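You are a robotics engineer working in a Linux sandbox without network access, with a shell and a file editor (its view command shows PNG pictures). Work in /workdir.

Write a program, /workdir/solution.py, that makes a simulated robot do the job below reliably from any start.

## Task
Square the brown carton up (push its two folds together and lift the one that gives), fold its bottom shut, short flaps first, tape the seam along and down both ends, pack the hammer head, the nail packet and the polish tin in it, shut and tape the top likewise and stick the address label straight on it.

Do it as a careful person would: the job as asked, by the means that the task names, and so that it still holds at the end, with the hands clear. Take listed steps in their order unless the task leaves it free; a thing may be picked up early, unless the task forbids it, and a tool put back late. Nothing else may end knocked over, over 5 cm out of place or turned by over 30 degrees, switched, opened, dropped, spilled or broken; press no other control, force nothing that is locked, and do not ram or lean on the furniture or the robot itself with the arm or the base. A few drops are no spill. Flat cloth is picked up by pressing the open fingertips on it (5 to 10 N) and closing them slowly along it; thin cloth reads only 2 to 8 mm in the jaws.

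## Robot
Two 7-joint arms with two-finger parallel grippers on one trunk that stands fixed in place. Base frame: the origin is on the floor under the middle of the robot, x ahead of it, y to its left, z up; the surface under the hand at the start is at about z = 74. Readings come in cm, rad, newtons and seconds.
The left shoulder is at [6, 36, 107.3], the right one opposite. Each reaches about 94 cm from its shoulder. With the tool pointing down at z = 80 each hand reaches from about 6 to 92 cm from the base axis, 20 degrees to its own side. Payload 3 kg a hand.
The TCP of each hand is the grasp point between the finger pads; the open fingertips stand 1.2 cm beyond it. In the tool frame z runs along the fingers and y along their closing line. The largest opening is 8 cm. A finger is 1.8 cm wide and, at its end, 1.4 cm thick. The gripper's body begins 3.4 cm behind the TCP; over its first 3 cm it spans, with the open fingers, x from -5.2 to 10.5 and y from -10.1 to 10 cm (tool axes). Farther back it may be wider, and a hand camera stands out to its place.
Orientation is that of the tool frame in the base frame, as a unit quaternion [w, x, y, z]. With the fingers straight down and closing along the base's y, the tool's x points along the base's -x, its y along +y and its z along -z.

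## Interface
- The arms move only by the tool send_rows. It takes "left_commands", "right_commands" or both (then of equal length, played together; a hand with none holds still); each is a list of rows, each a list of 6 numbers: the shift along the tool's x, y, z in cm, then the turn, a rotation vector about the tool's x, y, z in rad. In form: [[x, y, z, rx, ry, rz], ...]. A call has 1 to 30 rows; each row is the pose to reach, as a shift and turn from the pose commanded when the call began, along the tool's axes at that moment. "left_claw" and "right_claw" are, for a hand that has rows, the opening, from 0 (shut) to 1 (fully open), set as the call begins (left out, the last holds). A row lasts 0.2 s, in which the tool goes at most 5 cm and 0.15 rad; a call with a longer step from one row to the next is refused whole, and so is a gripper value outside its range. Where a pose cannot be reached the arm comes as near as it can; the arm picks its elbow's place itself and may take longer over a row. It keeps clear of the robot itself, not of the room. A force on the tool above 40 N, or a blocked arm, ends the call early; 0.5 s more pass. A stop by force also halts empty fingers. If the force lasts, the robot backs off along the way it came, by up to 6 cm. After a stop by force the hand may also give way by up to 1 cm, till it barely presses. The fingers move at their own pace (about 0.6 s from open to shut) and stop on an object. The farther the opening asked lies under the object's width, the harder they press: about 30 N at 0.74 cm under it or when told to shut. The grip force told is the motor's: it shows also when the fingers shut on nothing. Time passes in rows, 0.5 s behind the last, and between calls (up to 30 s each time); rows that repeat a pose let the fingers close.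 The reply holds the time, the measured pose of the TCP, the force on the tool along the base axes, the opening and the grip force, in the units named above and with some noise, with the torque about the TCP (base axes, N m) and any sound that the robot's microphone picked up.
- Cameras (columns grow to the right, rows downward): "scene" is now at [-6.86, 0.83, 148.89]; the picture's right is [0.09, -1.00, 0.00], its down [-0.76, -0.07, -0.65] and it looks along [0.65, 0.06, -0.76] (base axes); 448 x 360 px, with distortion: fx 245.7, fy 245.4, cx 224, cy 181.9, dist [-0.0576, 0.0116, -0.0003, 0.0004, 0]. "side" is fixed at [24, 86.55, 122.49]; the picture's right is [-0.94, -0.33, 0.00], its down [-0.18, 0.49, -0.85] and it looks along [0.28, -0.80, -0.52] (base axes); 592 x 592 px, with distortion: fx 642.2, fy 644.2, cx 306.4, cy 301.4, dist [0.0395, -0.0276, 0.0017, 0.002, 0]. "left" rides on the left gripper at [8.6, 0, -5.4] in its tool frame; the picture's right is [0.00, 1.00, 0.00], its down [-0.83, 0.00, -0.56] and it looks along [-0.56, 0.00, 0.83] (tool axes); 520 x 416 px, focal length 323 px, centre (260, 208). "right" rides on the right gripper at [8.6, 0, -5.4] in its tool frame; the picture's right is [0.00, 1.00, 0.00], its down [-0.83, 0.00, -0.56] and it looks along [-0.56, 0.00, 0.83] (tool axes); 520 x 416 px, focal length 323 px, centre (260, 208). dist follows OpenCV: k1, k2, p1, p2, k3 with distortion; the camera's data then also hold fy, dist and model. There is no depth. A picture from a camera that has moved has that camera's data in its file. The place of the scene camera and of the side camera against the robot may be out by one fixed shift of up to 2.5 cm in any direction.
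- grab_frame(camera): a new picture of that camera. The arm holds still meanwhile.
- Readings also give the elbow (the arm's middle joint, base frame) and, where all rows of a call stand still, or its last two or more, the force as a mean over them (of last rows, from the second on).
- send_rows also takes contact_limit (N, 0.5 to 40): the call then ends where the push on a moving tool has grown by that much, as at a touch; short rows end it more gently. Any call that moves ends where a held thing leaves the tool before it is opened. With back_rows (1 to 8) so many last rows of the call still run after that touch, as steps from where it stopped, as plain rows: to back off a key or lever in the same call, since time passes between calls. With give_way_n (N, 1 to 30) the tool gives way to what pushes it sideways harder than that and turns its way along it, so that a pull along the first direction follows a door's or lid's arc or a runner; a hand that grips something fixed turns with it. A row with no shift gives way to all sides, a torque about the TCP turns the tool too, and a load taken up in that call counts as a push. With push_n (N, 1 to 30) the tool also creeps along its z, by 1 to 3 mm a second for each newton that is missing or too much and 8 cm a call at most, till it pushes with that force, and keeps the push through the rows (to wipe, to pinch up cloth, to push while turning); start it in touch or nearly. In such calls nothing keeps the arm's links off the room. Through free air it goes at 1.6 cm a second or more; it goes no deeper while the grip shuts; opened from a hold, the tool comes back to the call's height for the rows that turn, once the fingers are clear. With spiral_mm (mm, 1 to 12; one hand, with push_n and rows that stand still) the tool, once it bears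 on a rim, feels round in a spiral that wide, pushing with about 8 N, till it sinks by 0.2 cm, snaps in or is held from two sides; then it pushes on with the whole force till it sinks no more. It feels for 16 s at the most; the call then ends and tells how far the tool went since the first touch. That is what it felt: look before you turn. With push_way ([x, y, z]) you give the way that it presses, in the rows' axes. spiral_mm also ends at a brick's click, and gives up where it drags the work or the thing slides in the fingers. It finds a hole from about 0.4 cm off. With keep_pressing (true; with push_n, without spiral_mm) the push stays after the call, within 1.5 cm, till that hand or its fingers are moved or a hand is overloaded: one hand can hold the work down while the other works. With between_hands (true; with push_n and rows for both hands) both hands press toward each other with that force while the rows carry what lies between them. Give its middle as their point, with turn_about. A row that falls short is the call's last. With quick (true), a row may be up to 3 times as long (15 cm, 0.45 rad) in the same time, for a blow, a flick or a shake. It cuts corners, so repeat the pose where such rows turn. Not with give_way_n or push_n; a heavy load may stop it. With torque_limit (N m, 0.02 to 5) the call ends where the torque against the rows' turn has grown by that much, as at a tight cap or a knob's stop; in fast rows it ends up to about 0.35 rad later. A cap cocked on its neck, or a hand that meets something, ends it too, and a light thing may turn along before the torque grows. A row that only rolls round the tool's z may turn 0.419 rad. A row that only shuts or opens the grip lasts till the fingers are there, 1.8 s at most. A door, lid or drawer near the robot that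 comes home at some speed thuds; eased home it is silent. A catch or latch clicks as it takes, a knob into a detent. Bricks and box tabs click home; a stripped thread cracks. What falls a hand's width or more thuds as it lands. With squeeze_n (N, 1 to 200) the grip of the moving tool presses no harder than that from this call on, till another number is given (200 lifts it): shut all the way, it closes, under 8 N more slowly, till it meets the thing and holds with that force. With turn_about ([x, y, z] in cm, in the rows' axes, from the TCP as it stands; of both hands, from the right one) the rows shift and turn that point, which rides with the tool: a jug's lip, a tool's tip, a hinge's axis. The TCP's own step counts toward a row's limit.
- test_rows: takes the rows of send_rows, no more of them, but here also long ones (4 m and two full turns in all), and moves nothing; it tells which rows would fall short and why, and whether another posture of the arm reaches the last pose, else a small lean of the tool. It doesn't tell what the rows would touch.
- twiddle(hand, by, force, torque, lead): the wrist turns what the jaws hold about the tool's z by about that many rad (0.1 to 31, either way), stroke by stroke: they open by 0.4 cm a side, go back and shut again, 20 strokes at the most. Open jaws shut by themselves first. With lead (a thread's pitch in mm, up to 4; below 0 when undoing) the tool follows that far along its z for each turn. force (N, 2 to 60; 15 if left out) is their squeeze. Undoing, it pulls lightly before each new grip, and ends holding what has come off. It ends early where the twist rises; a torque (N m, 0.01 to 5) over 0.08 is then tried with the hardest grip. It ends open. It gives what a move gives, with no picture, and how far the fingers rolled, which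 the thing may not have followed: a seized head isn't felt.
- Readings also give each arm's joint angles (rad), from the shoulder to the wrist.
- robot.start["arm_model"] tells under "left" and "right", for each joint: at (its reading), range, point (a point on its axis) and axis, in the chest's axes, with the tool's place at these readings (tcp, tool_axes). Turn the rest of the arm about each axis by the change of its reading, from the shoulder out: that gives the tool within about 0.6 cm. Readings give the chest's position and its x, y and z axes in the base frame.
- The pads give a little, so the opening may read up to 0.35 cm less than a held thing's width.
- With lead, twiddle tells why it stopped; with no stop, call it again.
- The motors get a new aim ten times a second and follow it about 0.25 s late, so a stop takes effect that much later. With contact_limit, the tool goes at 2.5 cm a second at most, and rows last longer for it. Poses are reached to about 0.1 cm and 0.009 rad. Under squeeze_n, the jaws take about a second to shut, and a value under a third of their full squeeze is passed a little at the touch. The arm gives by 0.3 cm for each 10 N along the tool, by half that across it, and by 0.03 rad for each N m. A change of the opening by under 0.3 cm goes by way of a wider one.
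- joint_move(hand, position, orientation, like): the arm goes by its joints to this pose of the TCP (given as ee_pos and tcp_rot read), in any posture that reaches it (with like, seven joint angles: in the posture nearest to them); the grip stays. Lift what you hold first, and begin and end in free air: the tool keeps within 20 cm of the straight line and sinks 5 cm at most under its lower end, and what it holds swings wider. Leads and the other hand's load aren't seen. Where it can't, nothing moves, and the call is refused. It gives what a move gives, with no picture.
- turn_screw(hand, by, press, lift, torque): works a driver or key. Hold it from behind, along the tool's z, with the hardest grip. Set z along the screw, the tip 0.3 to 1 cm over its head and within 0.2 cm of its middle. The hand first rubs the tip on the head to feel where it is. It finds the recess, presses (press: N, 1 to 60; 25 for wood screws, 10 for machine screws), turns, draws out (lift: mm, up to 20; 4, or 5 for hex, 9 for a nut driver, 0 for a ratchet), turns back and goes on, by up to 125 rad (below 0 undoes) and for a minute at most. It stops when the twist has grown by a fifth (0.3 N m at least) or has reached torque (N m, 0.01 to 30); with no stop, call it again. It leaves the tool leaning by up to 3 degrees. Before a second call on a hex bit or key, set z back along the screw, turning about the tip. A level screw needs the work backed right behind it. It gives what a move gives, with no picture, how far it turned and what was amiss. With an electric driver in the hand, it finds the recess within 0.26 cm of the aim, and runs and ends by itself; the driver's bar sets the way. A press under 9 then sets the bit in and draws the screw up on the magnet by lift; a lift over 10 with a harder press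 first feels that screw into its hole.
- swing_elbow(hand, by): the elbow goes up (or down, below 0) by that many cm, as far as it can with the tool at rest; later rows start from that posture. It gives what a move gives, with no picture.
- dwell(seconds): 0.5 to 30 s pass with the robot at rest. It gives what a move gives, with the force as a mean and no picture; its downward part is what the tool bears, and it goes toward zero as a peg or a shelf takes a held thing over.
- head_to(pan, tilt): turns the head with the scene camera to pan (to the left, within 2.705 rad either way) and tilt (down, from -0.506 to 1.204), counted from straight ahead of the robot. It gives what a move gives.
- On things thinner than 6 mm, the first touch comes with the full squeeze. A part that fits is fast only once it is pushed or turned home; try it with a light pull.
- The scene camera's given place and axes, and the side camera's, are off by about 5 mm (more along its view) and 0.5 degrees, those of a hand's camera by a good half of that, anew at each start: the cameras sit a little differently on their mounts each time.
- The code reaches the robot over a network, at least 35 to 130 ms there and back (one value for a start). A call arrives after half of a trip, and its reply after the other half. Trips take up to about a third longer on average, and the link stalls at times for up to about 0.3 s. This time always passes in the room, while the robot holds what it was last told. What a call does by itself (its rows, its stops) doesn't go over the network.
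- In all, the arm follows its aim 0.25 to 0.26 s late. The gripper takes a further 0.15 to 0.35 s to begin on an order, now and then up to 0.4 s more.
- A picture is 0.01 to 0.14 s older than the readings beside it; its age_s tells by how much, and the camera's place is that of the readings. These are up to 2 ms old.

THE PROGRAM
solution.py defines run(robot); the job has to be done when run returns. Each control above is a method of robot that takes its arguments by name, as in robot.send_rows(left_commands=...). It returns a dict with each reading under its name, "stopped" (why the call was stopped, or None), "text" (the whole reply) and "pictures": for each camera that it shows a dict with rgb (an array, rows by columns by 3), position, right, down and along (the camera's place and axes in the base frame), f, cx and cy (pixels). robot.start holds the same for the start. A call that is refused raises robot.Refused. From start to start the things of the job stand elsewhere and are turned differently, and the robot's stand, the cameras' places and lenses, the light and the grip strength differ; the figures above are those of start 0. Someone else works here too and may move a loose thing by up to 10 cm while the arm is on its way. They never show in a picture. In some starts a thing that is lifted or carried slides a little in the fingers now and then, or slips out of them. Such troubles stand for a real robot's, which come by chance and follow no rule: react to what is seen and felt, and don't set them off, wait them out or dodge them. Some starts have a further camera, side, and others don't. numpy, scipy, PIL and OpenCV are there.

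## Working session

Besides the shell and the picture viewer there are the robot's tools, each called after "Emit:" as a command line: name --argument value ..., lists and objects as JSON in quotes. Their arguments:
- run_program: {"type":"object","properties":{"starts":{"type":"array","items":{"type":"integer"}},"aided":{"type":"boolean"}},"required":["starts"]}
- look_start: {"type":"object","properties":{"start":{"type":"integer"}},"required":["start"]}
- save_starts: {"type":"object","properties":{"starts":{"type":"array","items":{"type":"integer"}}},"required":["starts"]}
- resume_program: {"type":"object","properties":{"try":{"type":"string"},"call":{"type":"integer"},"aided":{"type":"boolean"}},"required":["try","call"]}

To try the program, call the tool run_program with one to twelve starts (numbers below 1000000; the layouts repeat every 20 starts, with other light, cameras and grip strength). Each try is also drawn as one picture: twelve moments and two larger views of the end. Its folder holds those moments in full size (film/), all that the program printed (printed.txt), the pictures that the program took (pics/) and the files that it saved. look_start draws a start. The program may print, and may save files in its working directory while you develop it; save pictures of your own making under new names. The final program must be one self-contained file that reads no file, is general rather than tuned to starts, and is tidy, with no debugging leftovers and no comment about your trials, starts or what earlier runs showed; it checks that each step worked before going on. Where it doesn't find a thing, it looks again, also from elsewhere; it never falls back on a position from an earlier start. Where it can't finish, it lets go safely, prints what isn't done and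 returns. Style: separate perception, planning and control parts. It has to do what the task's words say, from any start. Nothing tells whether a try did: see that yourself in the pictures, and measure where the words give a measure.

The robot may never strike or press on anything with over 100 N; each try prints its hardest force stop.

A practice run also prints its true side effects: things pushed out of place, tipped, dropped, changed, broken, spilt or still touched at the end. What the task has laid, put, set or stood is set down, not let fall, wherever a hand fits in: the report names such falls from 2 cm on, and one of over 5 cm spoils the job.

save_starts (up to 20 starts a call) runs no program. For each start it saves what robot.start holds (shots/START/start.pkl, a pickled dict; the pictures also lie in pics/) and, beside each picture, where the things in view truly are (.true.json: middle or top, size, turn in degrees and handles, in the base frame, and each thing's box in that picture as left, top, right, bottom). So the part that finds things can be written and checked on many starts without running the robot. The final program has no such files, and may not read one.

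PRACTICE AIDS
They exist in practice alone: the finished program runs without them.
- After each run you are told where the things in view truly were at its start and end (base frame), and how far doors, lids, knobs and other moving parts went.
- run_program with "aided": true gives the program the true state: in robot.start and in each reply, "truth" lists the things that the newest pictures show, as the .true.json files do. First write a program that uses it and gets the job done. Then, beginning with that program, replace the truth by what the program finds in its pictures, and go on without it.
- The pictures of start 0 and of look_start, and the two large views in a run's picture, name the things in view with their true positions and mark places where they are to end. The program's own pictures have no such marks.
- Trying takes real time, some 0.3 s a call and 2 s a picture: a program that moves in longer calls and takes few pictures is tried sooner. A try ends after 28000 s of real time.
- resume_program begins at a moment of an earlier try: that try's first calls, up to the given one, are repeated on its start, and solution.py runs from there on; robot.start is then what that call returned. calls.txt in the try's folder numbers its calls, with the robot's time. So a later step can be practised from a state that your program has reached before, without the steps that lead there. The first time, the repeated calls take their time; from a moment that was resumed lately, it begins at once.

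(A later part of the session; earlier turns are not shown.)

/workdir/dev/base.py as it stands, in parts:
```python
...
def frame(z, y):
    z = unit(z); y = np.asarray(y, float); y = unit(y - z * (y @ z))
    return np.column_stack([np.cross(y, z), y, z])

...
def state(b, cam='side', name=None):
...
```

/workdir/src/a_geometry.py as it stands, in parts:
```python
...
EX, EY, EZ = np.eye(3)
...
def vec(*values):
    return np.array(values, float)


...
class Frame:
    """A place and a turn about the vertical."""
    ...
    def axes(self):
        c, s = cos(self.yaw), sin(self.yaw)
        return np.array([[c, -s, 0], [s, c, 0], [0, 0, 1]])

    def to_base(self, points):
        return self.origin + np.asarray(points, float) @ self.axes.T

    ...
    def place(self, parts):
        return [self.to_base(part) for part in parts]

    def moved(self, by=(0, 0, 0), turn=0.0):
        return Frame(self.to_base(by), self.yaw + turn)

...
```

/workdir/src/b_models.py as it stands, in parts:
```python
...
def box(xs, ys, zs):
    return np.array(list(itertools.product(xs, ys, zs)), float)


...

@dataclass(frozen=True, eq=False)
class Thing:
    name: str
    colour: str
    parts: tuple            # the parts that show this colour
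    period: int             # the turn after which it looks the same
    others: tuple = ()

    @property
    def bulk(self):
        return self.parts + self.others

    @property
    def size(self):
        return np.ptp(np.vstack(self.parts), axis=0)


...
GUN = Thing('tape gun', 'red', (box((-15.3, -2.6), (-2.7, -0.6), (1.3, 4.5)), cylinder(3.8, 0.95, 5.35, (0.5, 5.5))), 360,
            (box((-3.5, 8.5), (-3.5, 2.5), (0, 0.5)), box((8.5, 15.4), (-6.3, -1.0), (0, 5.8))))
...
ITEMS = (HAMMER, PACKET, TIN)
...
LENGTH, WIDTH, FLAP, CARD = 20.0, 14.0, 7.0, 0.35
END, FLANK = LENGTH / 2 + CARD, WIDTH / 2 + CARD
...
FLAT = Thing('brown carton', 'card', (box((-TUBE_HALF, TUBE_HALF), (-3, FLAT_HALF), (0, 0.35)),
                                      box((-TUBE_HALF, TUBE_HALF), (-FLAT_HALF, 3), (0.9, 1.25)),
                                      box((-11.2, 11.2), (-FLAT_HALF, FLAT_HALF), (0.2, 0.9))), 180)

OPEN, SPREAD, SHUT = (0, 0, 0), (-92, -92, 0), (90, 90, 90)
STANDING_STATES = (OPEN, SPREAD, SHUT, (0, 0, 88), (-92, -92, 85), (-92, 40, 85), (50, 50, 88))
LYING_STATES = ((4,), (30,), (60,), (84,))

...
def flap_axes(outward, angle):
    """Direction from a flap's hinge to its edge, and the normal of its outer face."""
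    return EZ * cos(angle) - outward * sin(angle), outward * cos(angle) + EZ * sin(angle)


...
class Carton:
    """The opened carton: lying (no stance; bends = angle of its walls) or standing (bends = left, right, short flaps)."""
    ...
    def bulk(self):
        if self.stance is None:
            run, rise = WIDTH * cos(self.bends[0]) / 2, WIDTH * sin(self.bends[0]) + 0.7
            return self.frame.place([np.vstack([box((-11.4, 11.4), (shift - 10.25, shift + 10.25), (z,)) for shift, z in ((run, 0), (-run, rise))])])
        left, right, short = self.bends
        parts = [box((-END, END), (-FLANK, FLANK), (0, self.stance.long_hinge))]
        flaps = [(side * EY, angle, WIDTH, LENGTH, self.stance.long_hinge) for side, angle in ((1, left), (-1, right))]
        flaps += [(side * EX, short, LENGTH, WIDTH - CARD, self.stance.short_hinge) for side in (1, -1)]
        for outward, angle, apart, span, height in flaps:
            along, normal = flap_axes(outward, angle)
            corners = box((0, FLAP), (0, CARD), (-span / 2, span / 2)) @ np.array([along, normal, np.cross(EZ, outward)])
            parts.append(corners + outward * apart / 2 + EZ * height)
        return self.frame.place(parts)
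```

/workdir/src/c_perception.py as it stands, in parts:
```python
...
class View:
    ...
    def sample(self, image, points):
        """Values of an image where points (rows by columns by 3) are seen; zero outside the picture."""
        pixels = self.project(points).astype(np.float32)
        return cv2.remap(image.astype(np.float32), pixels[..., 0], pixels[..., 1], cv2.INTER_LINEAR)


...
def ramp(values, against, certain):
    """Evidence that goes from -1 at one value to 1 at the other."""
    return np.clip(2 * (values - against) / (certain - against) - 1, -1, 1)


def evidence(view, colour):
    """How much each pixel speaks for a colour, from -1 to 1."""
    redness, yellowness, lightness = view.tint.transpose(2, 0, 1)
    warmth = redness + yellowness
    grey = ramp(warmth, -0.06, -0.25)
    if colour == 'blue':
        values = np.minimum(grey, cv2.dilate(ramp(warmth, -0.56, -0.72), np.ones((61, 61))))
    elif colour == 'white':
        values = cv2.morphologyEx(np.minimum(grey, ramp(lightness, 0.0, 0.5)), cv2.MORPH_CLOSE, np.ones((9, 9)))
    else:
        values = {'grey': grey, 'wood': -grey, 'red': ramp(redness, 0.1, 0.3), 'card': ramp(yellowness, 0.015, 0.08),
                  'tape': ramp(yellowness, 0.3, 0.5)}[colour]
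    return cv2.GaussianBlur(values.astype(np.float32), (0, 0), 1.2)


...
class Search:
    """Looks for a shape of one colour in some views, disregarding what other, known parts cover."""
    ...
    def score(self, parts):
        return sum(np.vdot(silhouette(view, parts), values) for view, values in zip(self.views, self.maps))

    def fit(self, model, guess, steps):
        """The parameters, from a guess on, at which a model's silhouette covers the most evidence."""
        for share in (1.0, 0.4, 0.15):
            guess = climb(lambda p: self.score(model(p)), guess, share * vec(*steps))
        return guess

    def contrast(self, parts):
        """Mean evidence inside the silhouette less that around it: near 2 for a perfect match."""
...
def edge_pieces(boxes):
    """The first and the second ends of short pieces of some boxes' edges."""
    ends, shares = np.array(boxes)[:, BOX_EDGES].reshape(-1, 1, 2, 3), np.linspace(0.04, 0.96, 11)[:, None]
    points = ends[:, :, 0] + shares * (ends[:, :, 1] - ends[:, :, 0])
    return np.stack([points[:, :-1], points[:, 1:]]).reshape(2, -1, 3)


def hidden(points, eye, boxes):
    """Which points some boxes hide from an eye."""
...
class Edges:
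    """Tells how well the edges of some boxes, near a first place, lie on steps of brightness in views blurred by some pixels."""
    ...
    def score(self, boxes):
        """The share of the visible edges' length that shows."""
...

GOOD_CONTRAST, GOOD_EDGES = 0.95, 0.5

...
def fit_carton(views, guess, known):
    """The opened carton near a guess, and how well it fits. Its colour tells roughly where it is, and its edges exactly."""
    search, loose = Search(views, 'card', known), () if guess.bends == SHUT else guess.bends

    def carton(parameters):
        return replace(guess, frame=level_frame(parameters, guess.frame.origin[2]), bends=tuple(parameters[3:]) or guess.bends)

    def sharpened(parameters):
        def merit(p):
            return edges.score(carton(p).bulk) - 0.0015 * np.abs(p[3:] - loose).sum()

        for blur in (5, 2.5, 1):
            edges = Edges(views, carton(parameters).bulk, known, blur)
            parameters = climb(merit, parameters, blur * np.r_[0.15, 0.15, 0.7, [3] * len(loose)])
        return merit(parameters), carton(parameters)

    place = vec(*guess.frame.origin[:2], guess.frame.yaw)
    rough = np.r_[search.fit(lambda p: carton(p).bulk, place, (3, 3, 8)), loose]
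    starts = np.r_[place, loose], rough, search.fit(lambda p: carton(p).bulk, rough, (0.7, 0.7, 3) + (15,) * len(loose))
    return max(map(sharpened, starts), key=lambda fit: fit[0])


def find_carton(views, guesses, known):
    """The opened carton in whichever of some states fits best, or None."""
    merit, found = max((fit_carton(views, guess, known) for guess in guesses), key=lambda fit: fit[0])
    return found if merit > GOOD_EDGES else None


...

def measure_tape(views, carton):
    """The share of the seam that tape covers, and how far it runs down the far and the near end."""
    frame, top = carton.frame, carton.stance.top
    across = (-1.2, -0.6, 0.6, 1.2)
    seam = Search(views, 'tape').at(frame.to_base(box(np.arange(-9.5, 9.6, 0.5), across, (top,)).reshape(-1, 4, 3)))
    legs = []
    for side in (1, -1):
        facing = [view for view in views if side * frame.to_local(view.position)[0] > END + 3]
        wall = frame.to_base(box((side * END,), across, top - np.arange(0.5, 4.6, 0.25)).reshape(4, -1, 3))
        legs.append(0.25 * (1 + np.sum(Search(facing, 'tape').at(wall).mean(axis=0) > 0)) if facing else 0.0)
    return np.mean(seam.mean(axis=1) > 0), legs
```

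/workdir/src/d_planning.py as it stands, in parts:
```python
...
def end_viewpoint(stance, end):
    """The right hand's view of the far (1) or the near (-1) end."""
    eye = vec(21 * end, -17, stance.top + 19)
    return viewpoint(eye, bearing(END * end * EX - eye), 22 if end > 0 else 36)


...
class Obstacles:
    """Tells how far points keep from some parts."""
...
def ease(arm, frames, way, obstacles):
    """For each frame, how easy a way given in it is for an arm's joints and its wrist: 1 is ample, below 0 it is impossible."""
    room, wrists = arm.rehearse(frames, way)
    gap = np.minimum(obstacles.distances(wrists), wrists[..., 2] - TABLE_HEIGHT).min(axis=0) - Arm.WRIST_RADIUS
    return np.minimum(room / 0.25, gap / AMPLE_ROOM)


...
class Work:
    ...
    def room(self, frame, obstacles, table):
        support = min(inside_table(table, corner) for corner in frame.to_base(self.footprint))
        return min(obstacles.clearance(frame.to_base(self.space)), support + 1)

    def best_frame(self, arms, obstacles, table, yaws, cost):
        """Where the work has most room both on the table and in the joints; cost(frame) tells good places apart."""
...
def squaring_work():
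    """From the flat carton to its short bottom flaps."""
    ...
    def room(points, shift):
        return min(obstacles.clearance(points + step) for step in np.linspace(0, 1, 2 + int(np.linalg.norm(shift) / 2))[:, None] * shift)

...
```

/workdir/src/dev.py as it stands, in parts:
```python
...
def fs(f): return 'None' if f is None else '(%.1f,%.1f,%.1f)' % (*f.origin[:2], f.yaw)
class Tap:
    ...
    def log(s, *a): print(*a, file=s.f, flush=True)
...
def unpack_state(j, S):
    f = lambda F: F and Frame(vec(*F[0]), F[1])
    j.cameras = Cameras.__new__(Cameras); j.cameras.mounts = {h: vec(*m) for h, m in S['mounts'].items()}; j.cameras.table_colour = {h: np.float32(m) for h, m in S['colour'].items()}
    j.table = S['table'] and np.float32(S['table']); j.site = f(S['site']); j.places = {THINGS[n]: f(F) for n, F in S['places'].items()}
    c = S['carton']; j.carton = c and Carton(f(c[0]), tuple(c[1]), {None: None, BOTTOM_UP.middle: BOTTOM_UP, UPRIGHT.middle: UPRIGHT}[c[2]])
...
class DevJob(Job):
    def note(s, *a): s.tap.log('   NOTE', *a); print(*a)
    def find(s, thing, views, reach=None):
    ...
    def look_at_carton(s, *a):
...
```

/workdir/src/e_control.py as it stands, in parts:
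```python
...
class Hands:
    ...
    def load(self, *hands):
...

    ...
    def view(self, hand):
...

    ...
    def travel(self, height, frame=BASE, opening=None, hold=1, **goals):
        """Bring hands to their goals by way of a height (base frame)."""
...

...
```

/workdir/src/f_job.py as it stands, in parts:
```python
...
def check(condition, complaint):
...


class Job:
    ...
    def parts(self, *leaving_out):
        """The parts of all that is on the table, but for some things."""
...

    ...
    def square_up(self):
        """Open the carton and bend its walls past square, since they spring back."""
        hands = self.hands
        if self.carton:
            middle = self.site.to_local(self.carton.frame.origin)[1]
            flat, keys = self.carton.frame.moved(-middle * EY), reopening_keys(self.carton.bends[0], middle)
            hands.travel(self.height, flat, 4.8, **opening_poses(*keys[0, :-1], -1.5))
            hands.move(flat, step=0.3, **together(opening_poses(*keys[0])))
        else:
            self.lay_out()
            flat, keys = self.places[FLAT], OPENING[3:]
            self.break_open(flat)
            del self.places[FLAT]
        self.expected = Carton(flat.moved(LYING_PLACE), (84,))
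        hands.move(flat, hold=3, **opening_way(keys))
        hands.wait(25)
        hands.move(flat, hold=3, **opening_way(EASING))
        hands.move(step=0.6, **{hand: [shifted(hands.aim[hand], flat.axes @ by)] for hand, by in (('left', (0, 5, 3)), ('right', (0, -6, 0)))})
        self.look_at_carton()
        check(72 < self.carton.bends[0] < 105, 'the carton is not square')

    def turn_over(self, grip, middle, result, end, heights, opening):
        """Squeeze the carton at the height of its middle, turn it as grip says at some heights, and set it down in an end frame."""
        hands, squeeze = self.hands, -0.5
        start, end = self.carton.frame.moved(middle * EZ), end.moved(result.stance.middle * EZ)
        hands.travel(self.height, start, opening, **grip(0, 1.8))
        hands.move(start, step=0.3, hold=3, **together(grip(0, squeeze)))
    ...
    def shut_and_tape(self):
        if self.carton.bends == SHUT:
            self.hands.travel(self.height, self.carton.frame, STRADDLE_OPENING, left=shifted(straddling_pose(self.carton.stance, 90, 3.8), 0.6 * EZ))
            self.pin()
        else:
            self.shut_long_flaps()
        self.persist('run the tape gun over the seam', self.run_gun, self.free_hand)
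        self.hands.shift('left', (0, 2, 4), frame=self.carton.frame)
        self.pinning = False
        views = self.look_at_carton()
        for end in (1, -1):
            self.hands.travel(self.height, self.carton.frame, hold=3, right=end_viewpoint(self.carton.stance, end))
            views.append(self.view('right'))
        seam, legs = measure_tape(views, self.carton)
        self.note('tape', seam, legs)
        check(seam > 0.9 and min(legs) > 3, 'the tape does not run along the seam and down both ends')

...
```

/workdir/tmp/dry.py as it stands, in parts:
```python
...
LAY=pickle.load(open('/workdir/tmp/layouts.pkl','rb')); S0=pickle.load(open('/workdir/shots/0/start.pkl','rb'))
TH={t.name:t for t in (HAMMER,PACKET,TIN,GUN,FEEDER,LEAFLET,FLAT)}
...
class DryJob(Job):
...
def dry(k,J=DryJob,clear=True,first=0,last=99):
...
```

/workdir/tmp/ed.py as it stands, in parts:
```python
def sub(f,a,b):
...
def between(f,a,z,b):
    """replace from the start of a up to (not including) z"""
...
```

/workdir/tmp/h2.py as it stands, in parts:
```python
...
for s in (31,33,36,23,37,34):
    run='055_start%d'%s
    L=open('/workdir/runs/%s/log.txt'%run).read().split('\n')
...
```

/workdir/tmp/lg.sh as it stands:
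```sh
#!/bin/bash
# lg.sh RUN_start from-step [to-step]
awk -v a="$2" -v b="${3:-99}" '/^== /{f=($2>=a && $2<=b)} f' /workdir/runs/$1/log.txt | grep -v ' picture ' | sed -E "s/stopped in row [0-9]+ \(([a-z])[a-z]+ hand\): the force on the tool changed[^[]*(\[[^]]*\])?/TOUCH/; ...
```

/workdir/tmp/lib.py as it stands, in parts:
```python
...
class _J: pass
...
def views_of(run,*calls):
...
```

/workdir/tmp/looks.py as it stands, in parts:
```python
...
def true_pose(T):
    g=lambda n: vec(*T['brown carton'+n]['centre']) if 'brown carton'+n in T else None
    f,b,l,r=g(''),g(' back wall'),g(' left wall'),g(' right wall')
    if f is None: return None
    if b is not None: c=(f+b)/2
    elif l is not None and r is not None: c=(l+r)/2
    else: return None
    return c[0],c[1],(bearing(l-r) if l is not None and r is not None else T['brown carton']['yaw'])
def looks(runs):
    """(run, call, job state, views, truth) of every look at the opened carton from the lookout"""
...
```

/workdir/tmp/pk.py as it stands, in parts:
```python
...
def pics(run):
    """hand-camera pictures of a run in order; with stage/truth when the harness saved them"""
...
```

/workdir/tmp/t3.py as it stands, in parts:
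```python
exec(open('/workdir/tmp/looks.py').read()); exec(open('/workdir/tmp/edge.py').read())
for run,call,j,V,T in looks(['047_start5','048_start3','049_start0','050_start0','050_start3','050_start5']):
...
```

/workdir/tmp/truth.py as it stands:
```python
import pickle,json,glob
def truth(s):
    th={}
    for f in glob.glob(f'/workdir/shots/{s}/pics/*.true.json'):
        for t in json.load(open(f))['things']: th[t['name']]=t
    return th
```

```bash
cd /workdir && cat > tmp/h4.py <<'E'
exec(open('/workdir/tmp/looks.py').read())
def true_state(T,stage,j):
    g=lambda n,d=None: T['brown carton '+n]['now'] if 'brown carton '+n in T else d
    return g
part=int(sys.argv[1]); variant=sys.argv[2]
if variant=='walls':
    def bulk(self):
        if self.stance is None: return OLD.fget(self)
        P=OLD.fget(self); h=self.stance.long_hinge; s=self.stance.short_hinge
        W=[box((-END,END),(sg*WIDTH/2,sg*FLANK),(0,h)) for sg in (1,-1)]+[box((sg*LENGTH/2,sg*END),(-WIDTH/2,WIDTH/2),(0,s)) for sg in (1,-1)]
        return self.frame.place(W)+P[1:]
    OLD=Carton.bulk; Carton.bulk=property(bulk)
if variant=='low':
    def init(self, views, boxes, known, blur):
        middles = edge_pieces(boxes).mean(axis=0)
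        self.views = views
        self.slopes = [17 * np.hypot(blur, 1) * np.dstack(np.gradient(cv2.GaussianBlur(view.tint @ (0, -1, 1), (0, 0), blur))) for view in views]
        occ=list(boxes)
        if len(occ)>1: b=occ[0].copy(); b[:,2]=np.minimum(b[:,2],b[:,2].max()-2); occ[0]=b
        self.seen = [(view.sample(view.valid, middles[None])[0] > 0.99) & ~hidden(middles, view.position, [*occ, *known]) for view in views]
    Edges.__init__=init
runs=['055_start%d'%s for s in ((35,34,25,39),(33,23,37,36))[part]]
PAIRS={'s3':[OPEN,(0,0,88)],'s4':[(0,0,88),OPEN],'s7':[OPEN,SPREAD],'s8':[SPREAD,OPEN],'s11':[SPREAD,(-92,-92,85)],'s12':[(-92,-92,85),SPREAD],'s14':[SHUT,(50,50,88)]}
seen=set()
for run,call,j,V,T in looks(runs):
    st=[p for p in pics(run) if p.get('call')==call][0]['stage']
    if st not in PAIRS or (run,st) in seen or len(V)<2: continue
    seen.add((run,st)); S=pickle.load(open('runs/%s/states.pkl'%run,'rb')); k=int(st[1:])+1
    if k in S: jj=_J(); unpack_state(jj,S[k]['state']); c=jj.carton
    else: c=j.carton
    se=Search(V,'card'); o=''; t=time.time()
    for b in PAIRS[st]:
        m,f=fit_carton(V,replace(c,bends=b,frame=c.frame.moved((0.5,-0.5,0),2)),()); o+=' | %.3f sc %6.0f ct %.2f %s %s'%(m,se.score(f.bulk),se.contrast(f.bulk),fs(f.frame),np.round(f.bends))
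    tp=true_pose(T); print(run[4:],st,o,'true',tp and np.round(tp[:2],1),'%.1fs'%(time.time()-t),flush=True)
E
(python tmp/h4.py 0 base > tmp/o0.txt &  python tmp/h4.py 0 low > tmp/o1.txt; wait); python tmp/h4.py 0 walls > tmp/o2.txt; for f in 0 1 2; do echo; cat tmp/o$f.txt | sed 's/  */ /g'; done
```

```text
start35 s3 | 0.734 sc 77897 ct 1.47 (54.2,-0.0,-88.7) [ 3. -1. 1.] | 0.586 sc 69016 ct 1.26 (54.1,0.2,-90.0) [ 1. 1. 88.] true [54. 0.] 8.3s
start35 s4 | 0.712 sc 69668 ct 1.52 (54.3,-0.0,-88.6) [ 4. -2. 88.] | 0.739 sc 62823 ct 1.31 (54.2,-0.1,-88.7) [ 4. -1. 6.] true [54. -0.] 7.8s
start34 s3 | 0.772 sc 78501 ct 1.51 (53.8,6.0,-93.2) [ 1. 1. -1.] | 0.572 sc 69052 ct 1.22 (53.9,6.4,-92.8) [-0. 1. 88.] true [53.8 5.9] 8.9s
start34 s4 | 0.691 sc 72018 ct 1.55 (53.9,6.3,-91.5) [ 2. -0. 88.] | 0.703 sc 65714 ct 1.38 (53.8,6.1,-92.0) [1. 0. 8.] true [53.8 6. ] 8.1s
start34 s7 | 0.743 sc 57211 ct 1.52 (50.2,10.3,2.1) [2. 3. 0.] | 0.468 sc 57295 ct 1.52 (50.2,10.3,1.8) [2. 3. 0.] true [50.1 10.1] 7.4s
start34 s8 | 0.733 sc 9848 ct 0.61 (50.1,10.4,1.3) [-94. -93. 1.] | 0.610 sc 12650 ct 0.67 (50.3,10.3,1.2) [21. 4. 0.] true [50. 10.2] 7.1s
start34 s11 | 0.769 sc 1615 ct 0.53 (50.0,11.0,2.7) [-95. -93. -0.] | 0.695 sc -2598 ct 0.18 (50.3,11.1,1.9) [-94. -93. 85.] true [50.2 10.8] 8.7s
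start34 s12 | 0.750 sc 11940 ct 0.71 (50.1,10.9,3.0) [-93. -93. 85.] | 0.658 sc 4541 ct 0.62 (50.1,10.9,3.0) [-94. -93. -0.] true [50.2 10.8] 9.3s
start34 s14 | 0.665 sc 26389 ct 1.34 (50.2,11.1,2.0) [90 90 90] | 0.667 sc 25696 ct 1.35 (50.3,11.0,2.1) [50. 72. 88.] true [50.2 10.8] 5.9s
start25 s3 | 0.715 sc 80610 ct 1.58 (51.9,16.9,-91.8) [2. 0. 1.] | 0.591 sc 71145 ct 1.32 (51.8,17.0,-93.9) [ 1. 2. 88.] true [51.9 16.9] 8.7s
start25 s4 | 0.719 sc 72984 ct 1.59 (51.8,17.0,-93.1) [ 0. 2. 95.] | 0.668 sc 66623 ct 1.42 (51.8,17.0,-92.6) [ 1. 2. 10.] true [51.8 17. ] 10.7s
start25 s7 | 0.729 sc 60046 ct 1.57 (54.4,16.9,4.1) [3. 5. 0.] | 0.566 sc 54009 ct 1.41 (54.3,17.0,5.9) [-71. -67. 1.] true [54.2 17. ] 10.4s
start25 s8 | 0.761 sc 14519 ct 0.71 (54.3,17.1,4.5) [-94. -95. 0.] | 0.657 sc 14238 ct 0.68 (54.2,17.0,6.2) [5. 0. 1.] true [54.2 17. ] 9.1s
start25 s11 | 0.792 sc 3879 ct 0.56 (54.4,17.0,4.4) [-94. -94. 1.] | 0.719 sc -579 ct 0.19 (54.2,17.0,4.3) [-95. -94. 89.] true [54.4 17. ] 12.2s
start25 s12 | 0.765 sc 14183 ct 0.76 (54.3,17.0,6.2) [-93. -93. 85.] | 0.613 sc 6920 ct 0.66 (54.4,17.0,4.5) [-94. -94. 1.] true [54.4 17. ] 11.9s
start25 s14 | 0.678 sc 25931 ct 1.40 (54.4,17.0,5.3) [90 90 90] | 0.695 sc 24462 ct 1.38 (54.4,17.0,4.9) [50. 49. 88.] true [54.4 17. ] 8.9s
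start39 s3 | 0.745 sc 78252 ct 1.50 (48.9,0.2,-87.9) [-0. 3. 1.] | 0.589 sc 68513 ct 1.25 (49.1,0.1,-88.8) [ 1. 1. 86.] true [49. 0.2] 10.4s
start39 s4 | 0.696 sc 69050 ct 1.56 (49.1,0.3,-87.8) [ 1. 0. 95.] | 0.698 sc 61201 ct 1.33 (49.0,0.2,-87.7) [1. 1. 5.] true [49. 0.2] 10.6s
start39 s7 | 0.758 sc 59649 ct 1.53 (45.3,9.0,4.1) [2. 2. 0.] | 0.592 sc 55132 ct 1.41 (45.4,8.8,4.7) [-62. -68. 0.] true [45.2 9. ] 10.1s
start39 s8 | 0.773 sc 14671 ct 0.75 (45.3,8.9,3.7) [-93. -95. -1.] | 0.632 sc 12671 ct 0.66 (45.2,9.0,5.4) [5. 4. 0.] true [45.1 9. ] 11.2s
start39 s11 | 0.788 sc 8363 ct 0.64 (45.4,8.7,4.5) [-93. -95. -0.] | 0.704 sc 3113 ct 0.23 (45.3,8.7,4.7) [-93. -95. 86.] true [45.2 8.7] 8.5s
start39 s12 | 0.749 sc 14918 ct 0.82 (45.3,8.7,5.1) [-93. -94. 85.] | 0.664 sc 7241 ct 0.72 (45.4,8.7,4.1) [-93. -95. -0.] true [45.2 8.7] 8.1s
start39 s14 | 0.692 sc 26098 ct 1.36 (45.3,8.7,3.7) [90 90 90] | 0.728 sc 24722 ct 1.36 (45.5,8.7,4.2) [49. 49. 88.] true [45.3 8.7] 5.4s

start35 s3 | 0.732 sc 77878 ct 1.46 (54.2,0.0,-88.7) [ 3. -0. 0.] | 0.552 sc 69255 ct 1.27 (54.3,-0.0,-88.6) [ 5. -2. 87.] true [54. 0.] 7.4s
start35 s4 | 0.744 sc 69424 ct 1.53 (54.1,-0.1,-89.8) [ 0. -1. 97.] | 0.732 sc 62676 ct 1.32 (54.1,-0.0,-89.3) [ 2. -2. 6.] true [54. -0.] 7.5s
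start34 s3 | 0.742 sc 78463 ct 1.51 (53.8,6.0,-93.2) [ 1. 1. -1.] | 0.556 sc 69961 ct 1.30 (53.8,6.0,-91.9) [ 1. 1. 87.] true [53.8 5.9] 10.1s
start34 s4 | 0.712 sc 72066 ct 1.56 (53.8,6.2,-92.0) [ 1. 0. 95.] | 0.700 sc 65686 ct 1.38 (53.8,6.1,-92.0) [1. 1. 8.] true [53.8 6. ] 8.9s
start34 s7 | 0.740 sc 57208 ct 1.52 (50.2,10.4,2.2) [2. 0. 0.] | 0.542 sc 46288 ct 1.16 (50.3,10.2,2.6) [-93. -72. 0.] true [50.1 10.1] 8.3s
start34 s8 | 0.718 sc 9733 ct 0.61 (50.1,10.4,1.0) [-94. -93. 0.] | 0.613 sc 12763 ct 0.68 (50.2,10.3,1.6) [21. 3. -0.] true [50. 10.2] 7.7s
start34 s11 | 0.749 sc 1887 ct 0.56 (50.1,10.9,3.0) [-93. -94. 0.] | 0.700 sc -2726 ct 0.17 (50.3,11.1,1.9) [-94. -92. 88.] true [50.2 10.8] 8.9s
start34 s12 | 0.743 sc 11957 ct 0.72 (50.1,10.9,3.1) [-93. -93. 85.] | 0.642 sc 4409 ct 0.63 (50.1,10.9,3.3) [-93. -93. -0.] true [50.2 10.8] 9.4s
start34 s14 | 0.669 sc 26341 ct 1.34 (50.2,10.9,1.7) [90 90 90] | 0.671 sc 25567 ct 1.34 (50.2,10.9,1.8) [49. 73. 89.] true [50.2 10.8] 6.4s
start25 s3 | 0.720 sc 80635 ct 1.58 (51.9,16.9,-91.9) [1. 0. 1.] | 0.544 sc 70794 ct 1.29 (51.8,17.2,-93.3) [ 0. 2. 87.] true [51.9 16.9] 10.8s
start25 s4 | 0.718 sc 73155 ct 1.60 (51.8,16.9,-92.7) [ 0. 1. 96.] | 0.664 sc 66717 ct 1.42 (51.8,17.0,-92.6) [ 1. 1. 10.] true [51.8 17. ] 9.6s
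start25 s7 | 0.721 sc 60157 ct 1.58 (54.4,17.2,4.6) [5. 2. 1.] | 0.547 sc 53977 ct 1.40 (54.4,17.0,4.9) [-70. -68. 1.] true [54.2 17. ] 10.9s
start25 s8 | 0.738 sc 14507 ct 0.71 (54.3,17.1,4.5) [-94. -95. 0.] | 0.653 sc 14234 ct 0.68 (54.2,17.0,6.3) [4. 0. 1.] true [54.2 17. ] 10.9s
start25 s11 | 0.764 sc 3860 ct 0.56 (54.4,17.0,4.4) [-94. -94. 1.] | 0.705 sc -629 ct 0.19 (54.3,17.0,4.2) [-94. -94. 86.] true [54.4 17. ] 11.9s
start25 s12 | 0.769 sc 14323 ct 0.78 (54.4,17.0,6.4) [-92. -93. 85.] | 0.620 sc 6213 ct 0.62 (54.3,17.0,4.5) [-98. -94. -0.] true [54.4 17. ] 12.0s
start25 s14 | 0.692 sc 25936 ct 1.40 (54.4,17.0,5.2) [90 90 90] | 0.695 sc 24474 ct 1.38 (54.4,17.0,4.9) [50. 49. 88.] true [54.4 17. ] 7.1s
start39 s3 | 0.723 sc 78625 ct 1.50 (49.0,0.1,-87.1) [1. 3. 1.] | 0.569 sc 68583 ct 1.25 (49.0,0.0,-87.7) [ 0. 3. 87.] true [49. 0.2] 9.7s
start39 s4 | 0.737 sc 68957 ct 1.55 (49.0,0.2,-87.9) [ 2. 1. 96.] | 0.697 sc 61246 ct 1.33 (49.1,0.2,-87.6) [ 1. -0. 5.] true [49. 0.2] 10.7s
start39 s7 | 0.747 sc 59680 ct 1.54 (45.3,9.0,4.1) [1. 2. 0.] | 0.570 sc 55430 ct 1.42 (45.4,8.8,4.8) [-61. -68. 0.] true [45.2 9. ] 10.9s
start39 s8 | 0.742 sc 14465 ct 0.75 (45.1,8.9,3.6) [-93. -95. 0.] | 0.624 sc 12704 ct 0.65 (45.2,9.0,5.9) [4. 3. 0.] true [45.1 9. ] 8.9s
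start39 s11 | 0.748 sc 8402 ct 0.64 (45.2,8.7,4.9) [-93. -94. 0.] | 0.708 sc 3120 ct 0.23 (45.3,8.7,4.6) [-93. -95. 86.] true [45.2 8.7] 9.3s
start39 s12 | 0.747 sc 15046 ct 0.82 (45.3,8.7,5.4) [-93. -94. 85.] | 0.640 sc 7240 ct 0.72 (45.4,8.7,4.1) [-93. -95. -0.] true [45.2 8.7] 8.6s
start39 s14 | 0.704 sc 26116 ct 1.36 (45.3,8.7,3.9) [90 90 90] | 0.724 sc 24739 ct 1.36 (45.5,8.6,4.0) [49. 49. 88.] true [45.3 8.7] 5.7s

start35 s3 | 0.754 sc 77943 ct 1.47 (54.1,-0.0,-88.8) [ 2. -0. 1.] | 0.561 sc 68850 ct 1.27 (54.3,-0.2,-88.3) [ 3. -0. 88.] true [54. 0.] 9.2s
start35 s4 | 0.744 sc 69764 ct 1.53 (54.1,-0.0,-89.8) [ 0. 1. 97.] | 0.716 sc 62696 ct 1.30 (54.1,-0.0,-88.7) [3. 0. 6.] true [54. -0.] 8.5s
start34 s3 | 0.734 sc 79104 ct 1.52 (53.8,5.9,-91.1) [ 2. 1. -0.] | 0.590 sc 69649 ct 1.29 (53.9,5.8,-92.5) [ 2. 0. 89.] true [53.8 5.9] 10.2s
start34 s4 | 0.735 sc 72051 ct 1.56 (53.8,6.2,-92.7) [ 1. 0. 96.] | 0.707 sc 65602 ct 1.37 (53.8,6.2,-92.1) [1. 1. 7.] true [53.8 6. ] 10.9s
start34 s7 | 0.741 sc 57235 ct 1.52 (50.2,10.3,2.1) [2. 0. 0.] | 0.536 sc 32482 ct 0.66 (50.2,10.2,2.2) [-92. -92. 0.] true [50.1 10.1] 10.2s
start34 s8 | 0.725 sc 10672 ct 0.56 (50.1,10.4,0.9) [-93. -92. 0.] | 0.645 sc 12514 ct 0.64 (50.3,10.4,0.9) [21. 3. 1.] true [50. 10.2] 11.0s
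start34 s11 | 0.772 sc 10584 ct 0.70 (50.3,11.1,1.7) [-94. -92. 0.] | 0.728 sc 934 ct 0.32 (50.3,11.1,1.7) [-94. -92. 88.] true [50.2 10.8] 12.3s
start34 s12 | 0.775 sc 14355 ct 0.74 (50.1,10.9,3.0) [-93. -93. 85.] | 0.644 sc 572 ct 0.32 (50.1,10.9,3.6) [-92. -93. -1.] true [50.2 10.8] 9.6s
start34 s14 | 0.672 sc 26428 ct 1.35 (50.3,11.0,2.8) [90 90 90] | 0.688 sc 25598 ct 1.34 (50.2,10.9,1.8) [50. 72. 90.] true [50.2 10.8] 6.6s
start25 s3 | 0.746 sc 81440 ct 1.60 (51.9,16.9,-91.8) [2. 0. 1.] | 0.576 sc 71285 ct 1.36 (51.9,16.9,-92.2) [ 1. 0. 88.] true [51.9 16.9] 10.5s
start25 s4 | 0.717 sc 72985 ct 1.58 (51.8,17.1,-93.0) [ 0. -0. 97.] | 0.665 sc 66380 ct 1.40 (51.8,17.1,-92.9) [0. 2. 8.] true [51.8 17. ] 9.9s
start25 s7 | 0.716 sc 60081 ct 1.58 (54.4,17.0,4.4) [3. 5. 0.] | 0.527 sc 33724 ct 0.66 (54.4,17.1,5.3) [-92. -92. 1.] true [54.2 17. ] 9.1s
start25 s8 | 0.735 sc 16422 ct 0.71 (54.3,17.0,4.5) [-93. -94. 0.] | 0.668 sc 14238 ct 0.68 (54.2,17.0,6.4) [4. 0. 1.] true [54.2 17. ] 9.6s
start25 s11 | 0.775 sc 13391 ct 0.80 (54.5,17.0,4.6) [-94. -94. 0.] | 0.737 sc 3048 ct 0.35 (54.1,17.0,5.0) [-94. -94. 86.] true [54.4 17. ] 9.8s
start25 s12 | 0.793 sc 17521 ct 0.84 (54.4,17.0,6.4) [-92. -93. 85.] | 0.661 sc 16624 ct 0.77 (54.3,17.0,4.6) [-94. -94. 82.] true [54.4 17. ] 10.2s
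start25 s14 | 0.696 sc 26007 ct 1.40 (54.4,17.0,5.1) [90 90 90] | 0.713 sc 24511 ct 1.38 (54.4,17.0,4.9) [50. 49. 88.] true [54.4 17. ] 7.5s
start39 s3 | 0.767 sc 78534 ct 1.50 (49.0,0.1,-87.6) [0. 3. 2.] | 0.570 sc 68712 ct 1.26 (49.1,0.1,-86.8) [ 1. 1. 87.] true [49. 0.2] 9.7s
start39 s4 | 0.741 sc 68936 ct 1.54 (48.9,0.3,-87.5) [ 1. 1. 96.] | 0.704 sc 60956 ct 1.32 (48.9,0.3,-87.3) [1. 1. 4.] true [49. 0.2] 8.4s
start39 s7 | 0.741 sc 59673 ct 1.53 (45.4,9.0,4.4) [1. 2. 1.] | 0.507 sc 39793 ct 0.79 (45.3,9.0,4.8) [-92. -70. 0.] true [45.2 9. ] 8.6s
start39 s8 | 0.745 sc 16673 ct 0.74 (45.1,8.9,3.7) [-93. -95. 0.] | 0.650 sc 12471 ct 0.65 (45.2,8.9,6.2) [ 3. 1. -0.] true [45.1 9. ] 8.9s
start39 s11 | 0.770 sc 16894 ct 0.83 (45.2,8.7,5.0) [-93. -94. 0.] | 0.738 sc 6407 ct 0.37 (45.2,8.7,5.0) [-93. -94. 87.] true [45.2 8.7] 9.8s
start39 s12 | 0.781 sc 17199 ct 0.82 (45.3,8.7,5.6) [-92. -94. 85.] | 0.627 sc 3441 ct 0.40 (45.2,8.7,5.2) [-93. -94. 0.] true [45.2 8.7] 11.5s
start39 s14 | 0.712 sc 26096 ct 1.35 (45.3,8.7,4.0) [90 90 90] | 0.736 sc 24618 ct 1.35 (45.3,8.6,4.1) [49. 49. 88.] true [45.3 8.7] 7.3s
```

```bash
cd /workdir && cat > tmp/e1.py <<'E'
exec(open('/workdir/tmp/ed.py').read())
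between('b',"        left, right, short = self.bends\n","@dataclass(frozen=True, eq=False)\nclass NOTHING" if 0 else None,'''        boards = []
        for outward, apart, span, hinge, bend in (
                *[(side * EY, WIDTH, LENGTH, self.stance.long_hinge, bend) for side, bend in zip((1, -1), self.bends)],
                *[(side * EX, LENGTH, WIDTH - CARD, self.stance.short_hinge, self.bends[2]) for side in (1, -1)]):
            for angle, reach, extra in ((0, -hinge, CARD), (bend, FLAP, 0)):
                along, normal = flap_axes(outward, angle)
                corners = box((0, reach), (0, CARD), (-span / 2 - extra, span / 2 + extra)) @ np.array([along, normal, np.cross(EZ, outward)])
                boards.append(corners + outward * apart / 2 + EZ * hinge)
        return self.frame.place(boards)
''')
sub('b','''    @property
    def bulk(self):
        if self.stance is None:''','''    @property
    def bulk(self):
        """Lying, the carton counts as one solid; standing, as its walls and the flaps on top of them."""
        if self.stance is None:''')
sub('b','''OPEN, SPREAD, SHUT = (0, 0, 0), (-92, -92, 0), (90, 90, 90)
STANDING_STATES = (OPEN, SPREAD, SHUT, (0, 0, 88), (-92, -92, 85), (-92, 40, 85), (50, 50, 88))
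''','''OPEN, SPREAD, AJAR, SHUT = (0, 0, 0), (-92, -92, 0), (50, 50, 88), (90, 90, 90)
''')
sub('c','''    return max(map(sharpened, starts), key=lambda fit: fit[0])
''','''    merit, found = max(map(sharpened, starts), key=lambda fit: fit[0])
    return merit + 0.15 * search.contrast(found.bulk), found
''')
sub('c','''    """The opened carton in whichever of some states fits best, or None."""
    merit, found = max((fit_carton(views, guess, known) for guess in guesses), key=lambda fit: fit[0])
    return found if merit > GOOD_EDGES else None
''','''    """The opened carton in whichever of some states fits best, or None; in doubt, the first state."""
    fits = [fit_carton(views, guess, known) for guess in guesses]
    merit, found = max(fits, key=lambda fit: fit[0] + 0.03 * (fit is fits[0]))
    return found if merit > GOOD_CARTON else None
''')
sub('c','GOOD_CONTRAST, GOOD_EDGES = 0.95, 0.5','GOOD_CONTRAST, GOOD_CARTON = 0.95, 0.65')
between('c','def measure_tape',None,'''def taped_share(view, middle, across):
    """The share of some points on a strip's middle line at which it is warmer in colour than the card on both sides."""
    def warmth(*offsets):
        return view.sample(view.tint @ (1, 1, 0), middle[:, None] + np.outer(offsets, across)).mean(axis=1)

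    return np.mean(warmth(-1.2, -0.6, 0.6, 1.2) - warmth(-5, -4, 4, 5) > 0.12)


def measure_tape(view, carton, end):
    """In a view of the far (1) or the near (-1) end: the shares of that half of the seam and of its leg that tape covers."""
    frame, top = carton.frame, carton.stance.top
    strips = box(end * np.arange(0, 9.6, 0.5), (0,), (top,)), box((end * END,), (0,), top - np.arange(0.5, 4.1, 0.25))
    return [taped_share(view, frame.to_base(strip), frame.axes[:, 1]) for strip in strips]
''')
sub('c',''', 'card': ramp(yellowness, 0.015, 0.08),
                  'tape': ramp(yellowness, 0.3, 0.5)}[colour]''',''', 'card': ramp(yellowness, 0.015, 0.08)}[colour]''')
between('f','''        views = self.look_at_carton()
        for end in (1, -1):''','''    def note(''','''        self.look_at_carton()
        for end in (1, -1):
            self.hands.travel(self.height, self.carton.frame, hold=3, right=end_viewpoint(self.carton.stance, end))
            seam, leg = measure_tape(self.view('right'), self.carton, end)
            self.note('tape', end, round(seam, 2), round(leg, 2))
            check(seam > 0.85 and leg > 0.75, 'the tape does not run along the seam and down both ends')

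''')
E
python tmp/e1.py && cat > tmp/h3.py <<'E'
exec(open('/workdir/tmp/lib.py').read())
for run in sorted(r for r in os.listdir('runs') if r[:3] in('054','055')):
    L=open('/workdir/runs/%s/log.txt'%run).read().split('\n')
    for k in [i for i,l in enumerate(L) if 'NOTE tape' in l]:
        calls=[int(l.split()[0]) for l in L[:k] if 'picture' in l][-2:]
        j,V,P=views_of(run,*calls); o=[]
        for v,e in zip(V,(1,-1)):
            pts=j.carton.frame.to_base(box(e*np.arange(0,9.6,.5),(-5,5),(j.carton.stance.top,)))
            o+=[np.round(measure_tape(v,j.carton,e),2),round(float(v.sample(v.valid,pts[None]).mean()),2)]
        print(run,*o)
E
python tmp/h3.py | awk '{print $2,$3,$4,$5,$6,$7,$8,$9}' | sort | uniq -c
```

```text
      1 [1. 1.] 0.32 [1. 1.] 0.98  
      1 [1. 1.] 0.38 [1. 1.] 0.88  
      1 [1. 1.] 0.38 [1. 1.] 0.91  
      1 [1. 1.] 0.41 [1. 1.] 0.93  
      1 [1. 1.] 0.42 [1. 1.] 0.88  
      1 [1. 1.] 0.43 [1. 1.] 0.9  
      1 [1. 1.] 0.44 [1. 1.] 0.91  
      2 [1. 1.] 0.44 [1. 1.] 0.95  
      1 [1. 1.] 0.47 [1. 1.] 0.96  
      1 [1. 1.] 0.47 [1. 1.] 0.98  
      2 [1. 1.] 0.48 [1. 1.] 0.95  
      1 [1. 1.] 0.48 [1. 1.] 0.98  
      1 [1. 1.] 0.49 [1. 1.] 0.95  
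      2 [1. 1.] 0.5 [1. 1.] 0.94  
      1 [1. 1.] 0.5 [1. 1.] 0.95  
      1 [1. 1.] 0.5 [1. 1.] 1.0  
      2 [1. 1.] 0.52 [1. 1.] 0.98  
      1 [1. 1.] 0.52 [1. 1.] 1.0  
      1 [1. 1.] 0.55 [1. 1.] 0.98  
      1 [1. 1.] 0.57 [1. 1.] 0.91  
      1 [1. 1.] 0.57 [1. 1.] 0.97  
      1 [1. 1.] 0.59 [1. 1.] 0.99  
      2 [1. 1.] 0.59 [1. 1.] 1.0  
      1 [1. 1.] 0.6 [1. 1.] 0.94  
```

```bash
cd /workdir && cat > tmp/h5.py <<'E'
exec(open('/workdir/tmp/dry.py').read().split("if __name__")[0])
j=DryJob(Bot); W=squaring_work()
for k in map(int,sys.argv[1:]):
    P=LAY[k]; d=P['d']; j.places={TH[n]:Frame(vec(*P[n][0],74),P[n][1]) for n in TH}; table=np.float32(box((33.5+d[0],103+d[0]),(-50+d[1],66+d[1]),(0,))[[0,1,3,2],None,:2]); o=''
    for skip,yaws in (((),(-15,-10,-5,0)),((),(-25,-15,-5,5,15)),((GUN,),(-15,-10,-5,0))):
        ob=Obstacles(j.parts(FLAT,*ITEMS,*skip)); f=W.best_frame(j.arms,ob,table,yaws,lambda f:0)
        o+=' | %s room %.1f reach %.2f'%(fs(f),W.room(f,ob,table),min(ease(j.arms[h],[f],w,ob)[0] for h,w in W.ways))
    print(k,o,flush=True)
E
(python tmp/h5.py 12 13 6 7 14 > tmp/o0.txt & python tmp/h5.py 15 19 4 2 16 > tmp/o1.txt; wait); cat tmp/o0.txt tmp/o1.txt
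```

```text
12  | (44.0,4.0,-2.5) room -0.6 reach 0.80 | (37.0,4.0,-5.0) room 0.1 reach -0.02 | (47.0,-2.0,0.0) room 2.4 reach 1.04
13  | (52.0,-1.0,-2.5) room -0.6 reach 1.51 | (52.0,-1.0,-2.5) room -0.6 reach 1.51 | (49.0,-3.0,-2.5) room 2.7 reach 1.12
6  | (50.0,18.0,0.0) room 1.0 reach 1.40 | (47.0,18.0,5.0) room 1.3 reach 0.79 | (50.0,7.0,-2.5) room 2.5 reach 1.52
7  | (39.0,2.0,2.5) room 0.6 reach 0.32 | (39.0,1.0,5.0) room 0.8 reach 0.33 | (50.0,-7.0,-2.5) room 2.8 reach 1.11
14  | (49.0,9.0,0.0) room 1.5 reach 1.25 | (48.0,9.0,2.5) room 1.5 reach 1.03 | (50.0,3.0,0.0) room 5.4 reach 1.53
15  | (50.0,3.0,0.0) room 1.0 reach 1.53 | (45.0,3.0,7.5) room 1.5 reach 0.75 | (49.0,2.0,0.0) room 2.6 reach 1.38
19  | (44.0,3.0,0.0) room 1.0 reach 0.86 | (48.0,3.0,2.5) room 0.8 reach 1.21 | (47.0,-1.0,0.0) room 2.9 reach 1.06
4  | (41.0,13.0,-2.5) room 0.8 reach 0.39 | (39.0,8.0,-7.5) room 1.0 reach 0.41 | (50.0,3.0,0.0) room 6.5 reach 1.53
2  | (49.0,9.0,-7.5) room 1.7 reach 1.35 | (49.0,9.0,-7.5) room 1.7 reach 1.35 | (50.0,3.0,0.0) room 5.5 reach 1.53
16  | (45.0,5.0,2.5) room 2.2 reach 0.80 | (49.0,3.0,5.0) room 1.5 reach 1.15 | (52.0,-1.0,-2.5) room 4.2 reach 1.51
```

```bash
cd /workdir && sed -i 's/W=squaring_work()/W=seam_work()/; s/for skip,yaws in .*/for skip,yaws in (((),(-5,0,5,10)),((GUN,),(-5,0,5,10,15))):/' tmp/h5.py && (python tmp/h5.py 12 13 6 7 14 17 > tmp/o0.txt & python tmp/h5.py 15 19 4 2 16 11 > tmp/o1.txt; wait); cat tmp/o0.txt tmp/o1.txt; grep -h "out of reach\|short by\|LIM" runs/055*/log.txt | sed -E 's/ L\[[^]]*\] F\[[^]]*\] T[0-9.]+ w[0-9.]+ R/ R/' | cut -c1-210 | awk 'NR%4==1'
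```

```text
12  | (45.0,5.0,-2.5) room 0.3 reach 0.22 | (45.0,5.0,-2.5) room 0.3 reach 0.22
13  | (48.0,1.0,-7.5) room 0.8 reach 0.15 | (48.0,1.0,-7.5) room 0.8 reach 0.15
6  | (48.0,16.0,10.0) room 1.6 reach 0.63 | (54.0,3.0,-7.5) room 2.5 reach 0.74
7  | (42.0,10.0,7.5) room 0.8 reach 0.20 | (42.0,10.0,7.5) room 0.8 reach 0.20
14  | (50.0,10.0,0.0) room 2.6 reach 0.95 | (50.0,10.0,0.0) room 2.6 reach 0.95
17  | (48.0,9.0,0.0) room 2.2 reach 0.73 | (48.0,9.0,0.0) room 2.2 reach 0.73
15  | (47.0,6.0,-2.5) room 1.5 reach 0.44 | (47.0,10.0,12.5) room 1.0 reach 0.40
19  | (45.0,9.0,2.5) room 0.9 reach 0.47 | (45.0,9.0,2.5) room 0.9 reach 0.47
4  | (49.0,10.0,0.0) room 2.2 reach 0.90 | (53.0,9.0,-2.5) room 2.7 reach 1.12
2  | (54.0,9.0,-2.5) room 2.9 reach 1.19 | (54.0,9.0,-2.5) room 3.1 reach 1.19
16  | (51.0,6.0,-5.0) room 2.3 reach 0.73 | (51.0,6.0,-5.0) room 2.3 reach 0.73
11  | (49.0,8.0,0.0) room 1.0 reach 0.67 | (49.0,8.0,0.0) room 1.0 reach 0.67
165 s6 send   R[12.5 -33.5 32.1] F[0.4 -0.3 -3.8] T0.25 w2.18  ['right hand out of reach, approached as far as the arm can: row 7 (row 7: the arm is stretched; short by 0.7 cm and 0.052 rad)']
154 s6 send c  R[-27.  -0.  24.8] F[0.2 0.2 -5.1] T0.32 w2.20 LIM[-0.1 -0.4 1.1 3.  2.5 1.5 -0.7] stopped in row 6 (right hand): the force on the tool changed by as much as was asked; the commanded pose now lie
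158 s6 send   R[-26.7  0.1 25.3] F[-5.2 -0.1 -4.8] T0.77 w2.20 LIM[-0.1 -0.4 1.1 3.  2.5 1.5 -0.7]  
219 s6 send   R[-28.1 -0.2 25.1] F[-0.3 0.9 -3.1] T0.29 w2.18 LIM[0.1 -0.3 0.8 3.  2.4 1.4 -0.8]  
223 s6 send   R[-27.1  0.1 23.7] F[-3.1 -0.5 -3.9] T0.65 w2.18 LIM[0.1 -0.2 0.8 3.  2.4 1.4 -0.8]  ['heard: rip']
284 s6 send c  R[-27.1 -0.1 25. ] F[-1.3 1.3 -3.7] T0.32 w2.18 LIM[0.3 -0.2 0.6 3.  2.3 1.4 -0.8] stopped in row 5 (right hand): the force on the tool changed by as much as was asked; the commanded pose now lie
161 s6 send   R[-28.  -0.1 24.9] F[-0.4 -0.4 -4.3] T0.29 w2.20 LIM[0.4 -0.3 0.7 3.  2.7 1.3 -0.8]  
165 s6 send   R[-26.9 -0.  25.4] F[-3.4 1.2 -4.6] T0.66 w2.21 LIM[0.4 -0.3 0.7 3.  2.6 1.3 -0.8]  
169 s6 send   R[-26.8  0.1 21.9] F[-4.9 0.3 -3.4] T0.69 w2.23 LIM[0.3 -0.1 0.7 3.  2.6 1.4 -1. ]  ['heard: rip']
140 s6 send c  R[-26.8 -0.2 24.7] F[-0.9 1.3 -5. ] T0.31 w2.19 LIM[0.4 -0.3 0.7 3.  2.5 1.4 -0.8] stopped in row 6 (right hand): the force on the tool changed by as much as was asked; the commanded pose now lie
216 s11 send c  R[-10.5 -54.1  2.7] F[-0.6 0.4 0.2] T0.02 w7.96 LIM[0.4 0.3 -0.4 2.8 1.  0.2 -3.6]  
```

```bash
cd /workdir && diff -rq src bak/src_055; diff bak/src_055/f_job.py src/f_job.py; grep -n "STANDING_STATES\|AJAR" src/*.py; W=200 tmp/lg.sh 050_start5 6 6 | grep -B4 -A3 "left the tool" | sed -E 's/ L\[[^]]*\] F\[[^]]*\] T[0-9.]+ w[0-9.]+//'
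```

```text
Files src/b_models.py and bak/src_055/b_models.py differ
Files src/c_perception.py and bak/src_055/c_perception.py differ
Files src/f_job.py and bak/src_055/f_job.py differ
511c511
<         views = self.look_at_carton()
---
>         self.look_at_carton()
514,517c514,516
<             views.append(self.view('right'))
<         seam, legs = measure_tape(views, self.carton)
<         self.note('tape', seam, legs)
<         check(seam > 0.9 and min(legs) > 3, 'the tape does not run along the seam and down both ends')
---
>             seam, leg = measure_tape(self.view('right'), self.carton, end)
>             self.note('tape', end, round(seam, 2), round(leg, 2))
>             check(seam > 0.85 and leg > 0.75, 'the tape does not run along the seam and down both ends')
src/b_models.py:135:OPEN, SPREAD, AJAR, SHUT = (0, 0, 0), (-92, -92, 0), (50, 50, 88), (90, 90, 90)
src/f_job.py:613:            self.look_at_carton(*[replace(last, bends=bends) for bends in (STANDING_STATES if last.stance else LYING_STATES)])
 found tape gun (62.4,-11.6,10.2) [([62.4, -11.6], 10.0, 0)]
89 s6 R[ 0.3 -31.2 7. ] F[-0.1 -0.3 0.1] T0.06 w4.78 
90 s6 c R[ 0.5 -30.9 2.6] F[0.6 -0.4 0.1] T0.02 w4.78 
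91 s6 R[ 0.4 -30.9 2.6] F[-1.2 -0.1 6.1] T0.40 w2.20 
92 s6 R[ 0.6 -31. 28.8] F[-0.3 0.3 -0.1] T0.04 w0.00 stopped in row 8 (right hand): the held thing left the tool; the commanded pose is now the measured o
 TROUBLE a move was stopped (stopped in row 8 (right hand): the held thing left the tool; the commanded pose is now the measured one) ['shut_and_tape', 'shift', 'go', 'move']
```

```bash
cd /workdir && for r in runs/05[0-5]*; do awk -v r=${r#runs/} '/found tape gun/{n=0;on=1} on&&/send/{n++; if(n==3||n==4){ s=$0; sub(/.*R\[/,"R[",s); gsub(/  +/," ",s); printf "%s ", (n==3? r" "substr(s,1,60) : "=> " substr(s,index(s," w"),7)); if(n==4){print "";on=0}}}' $r/log.txt; done | grep "w2\.[12].*=>" | awk '{print}' | sed -E 's/R\[[^]]*\] //' | column -c 200 | head -40
```

```text
bash: column: command not found
```

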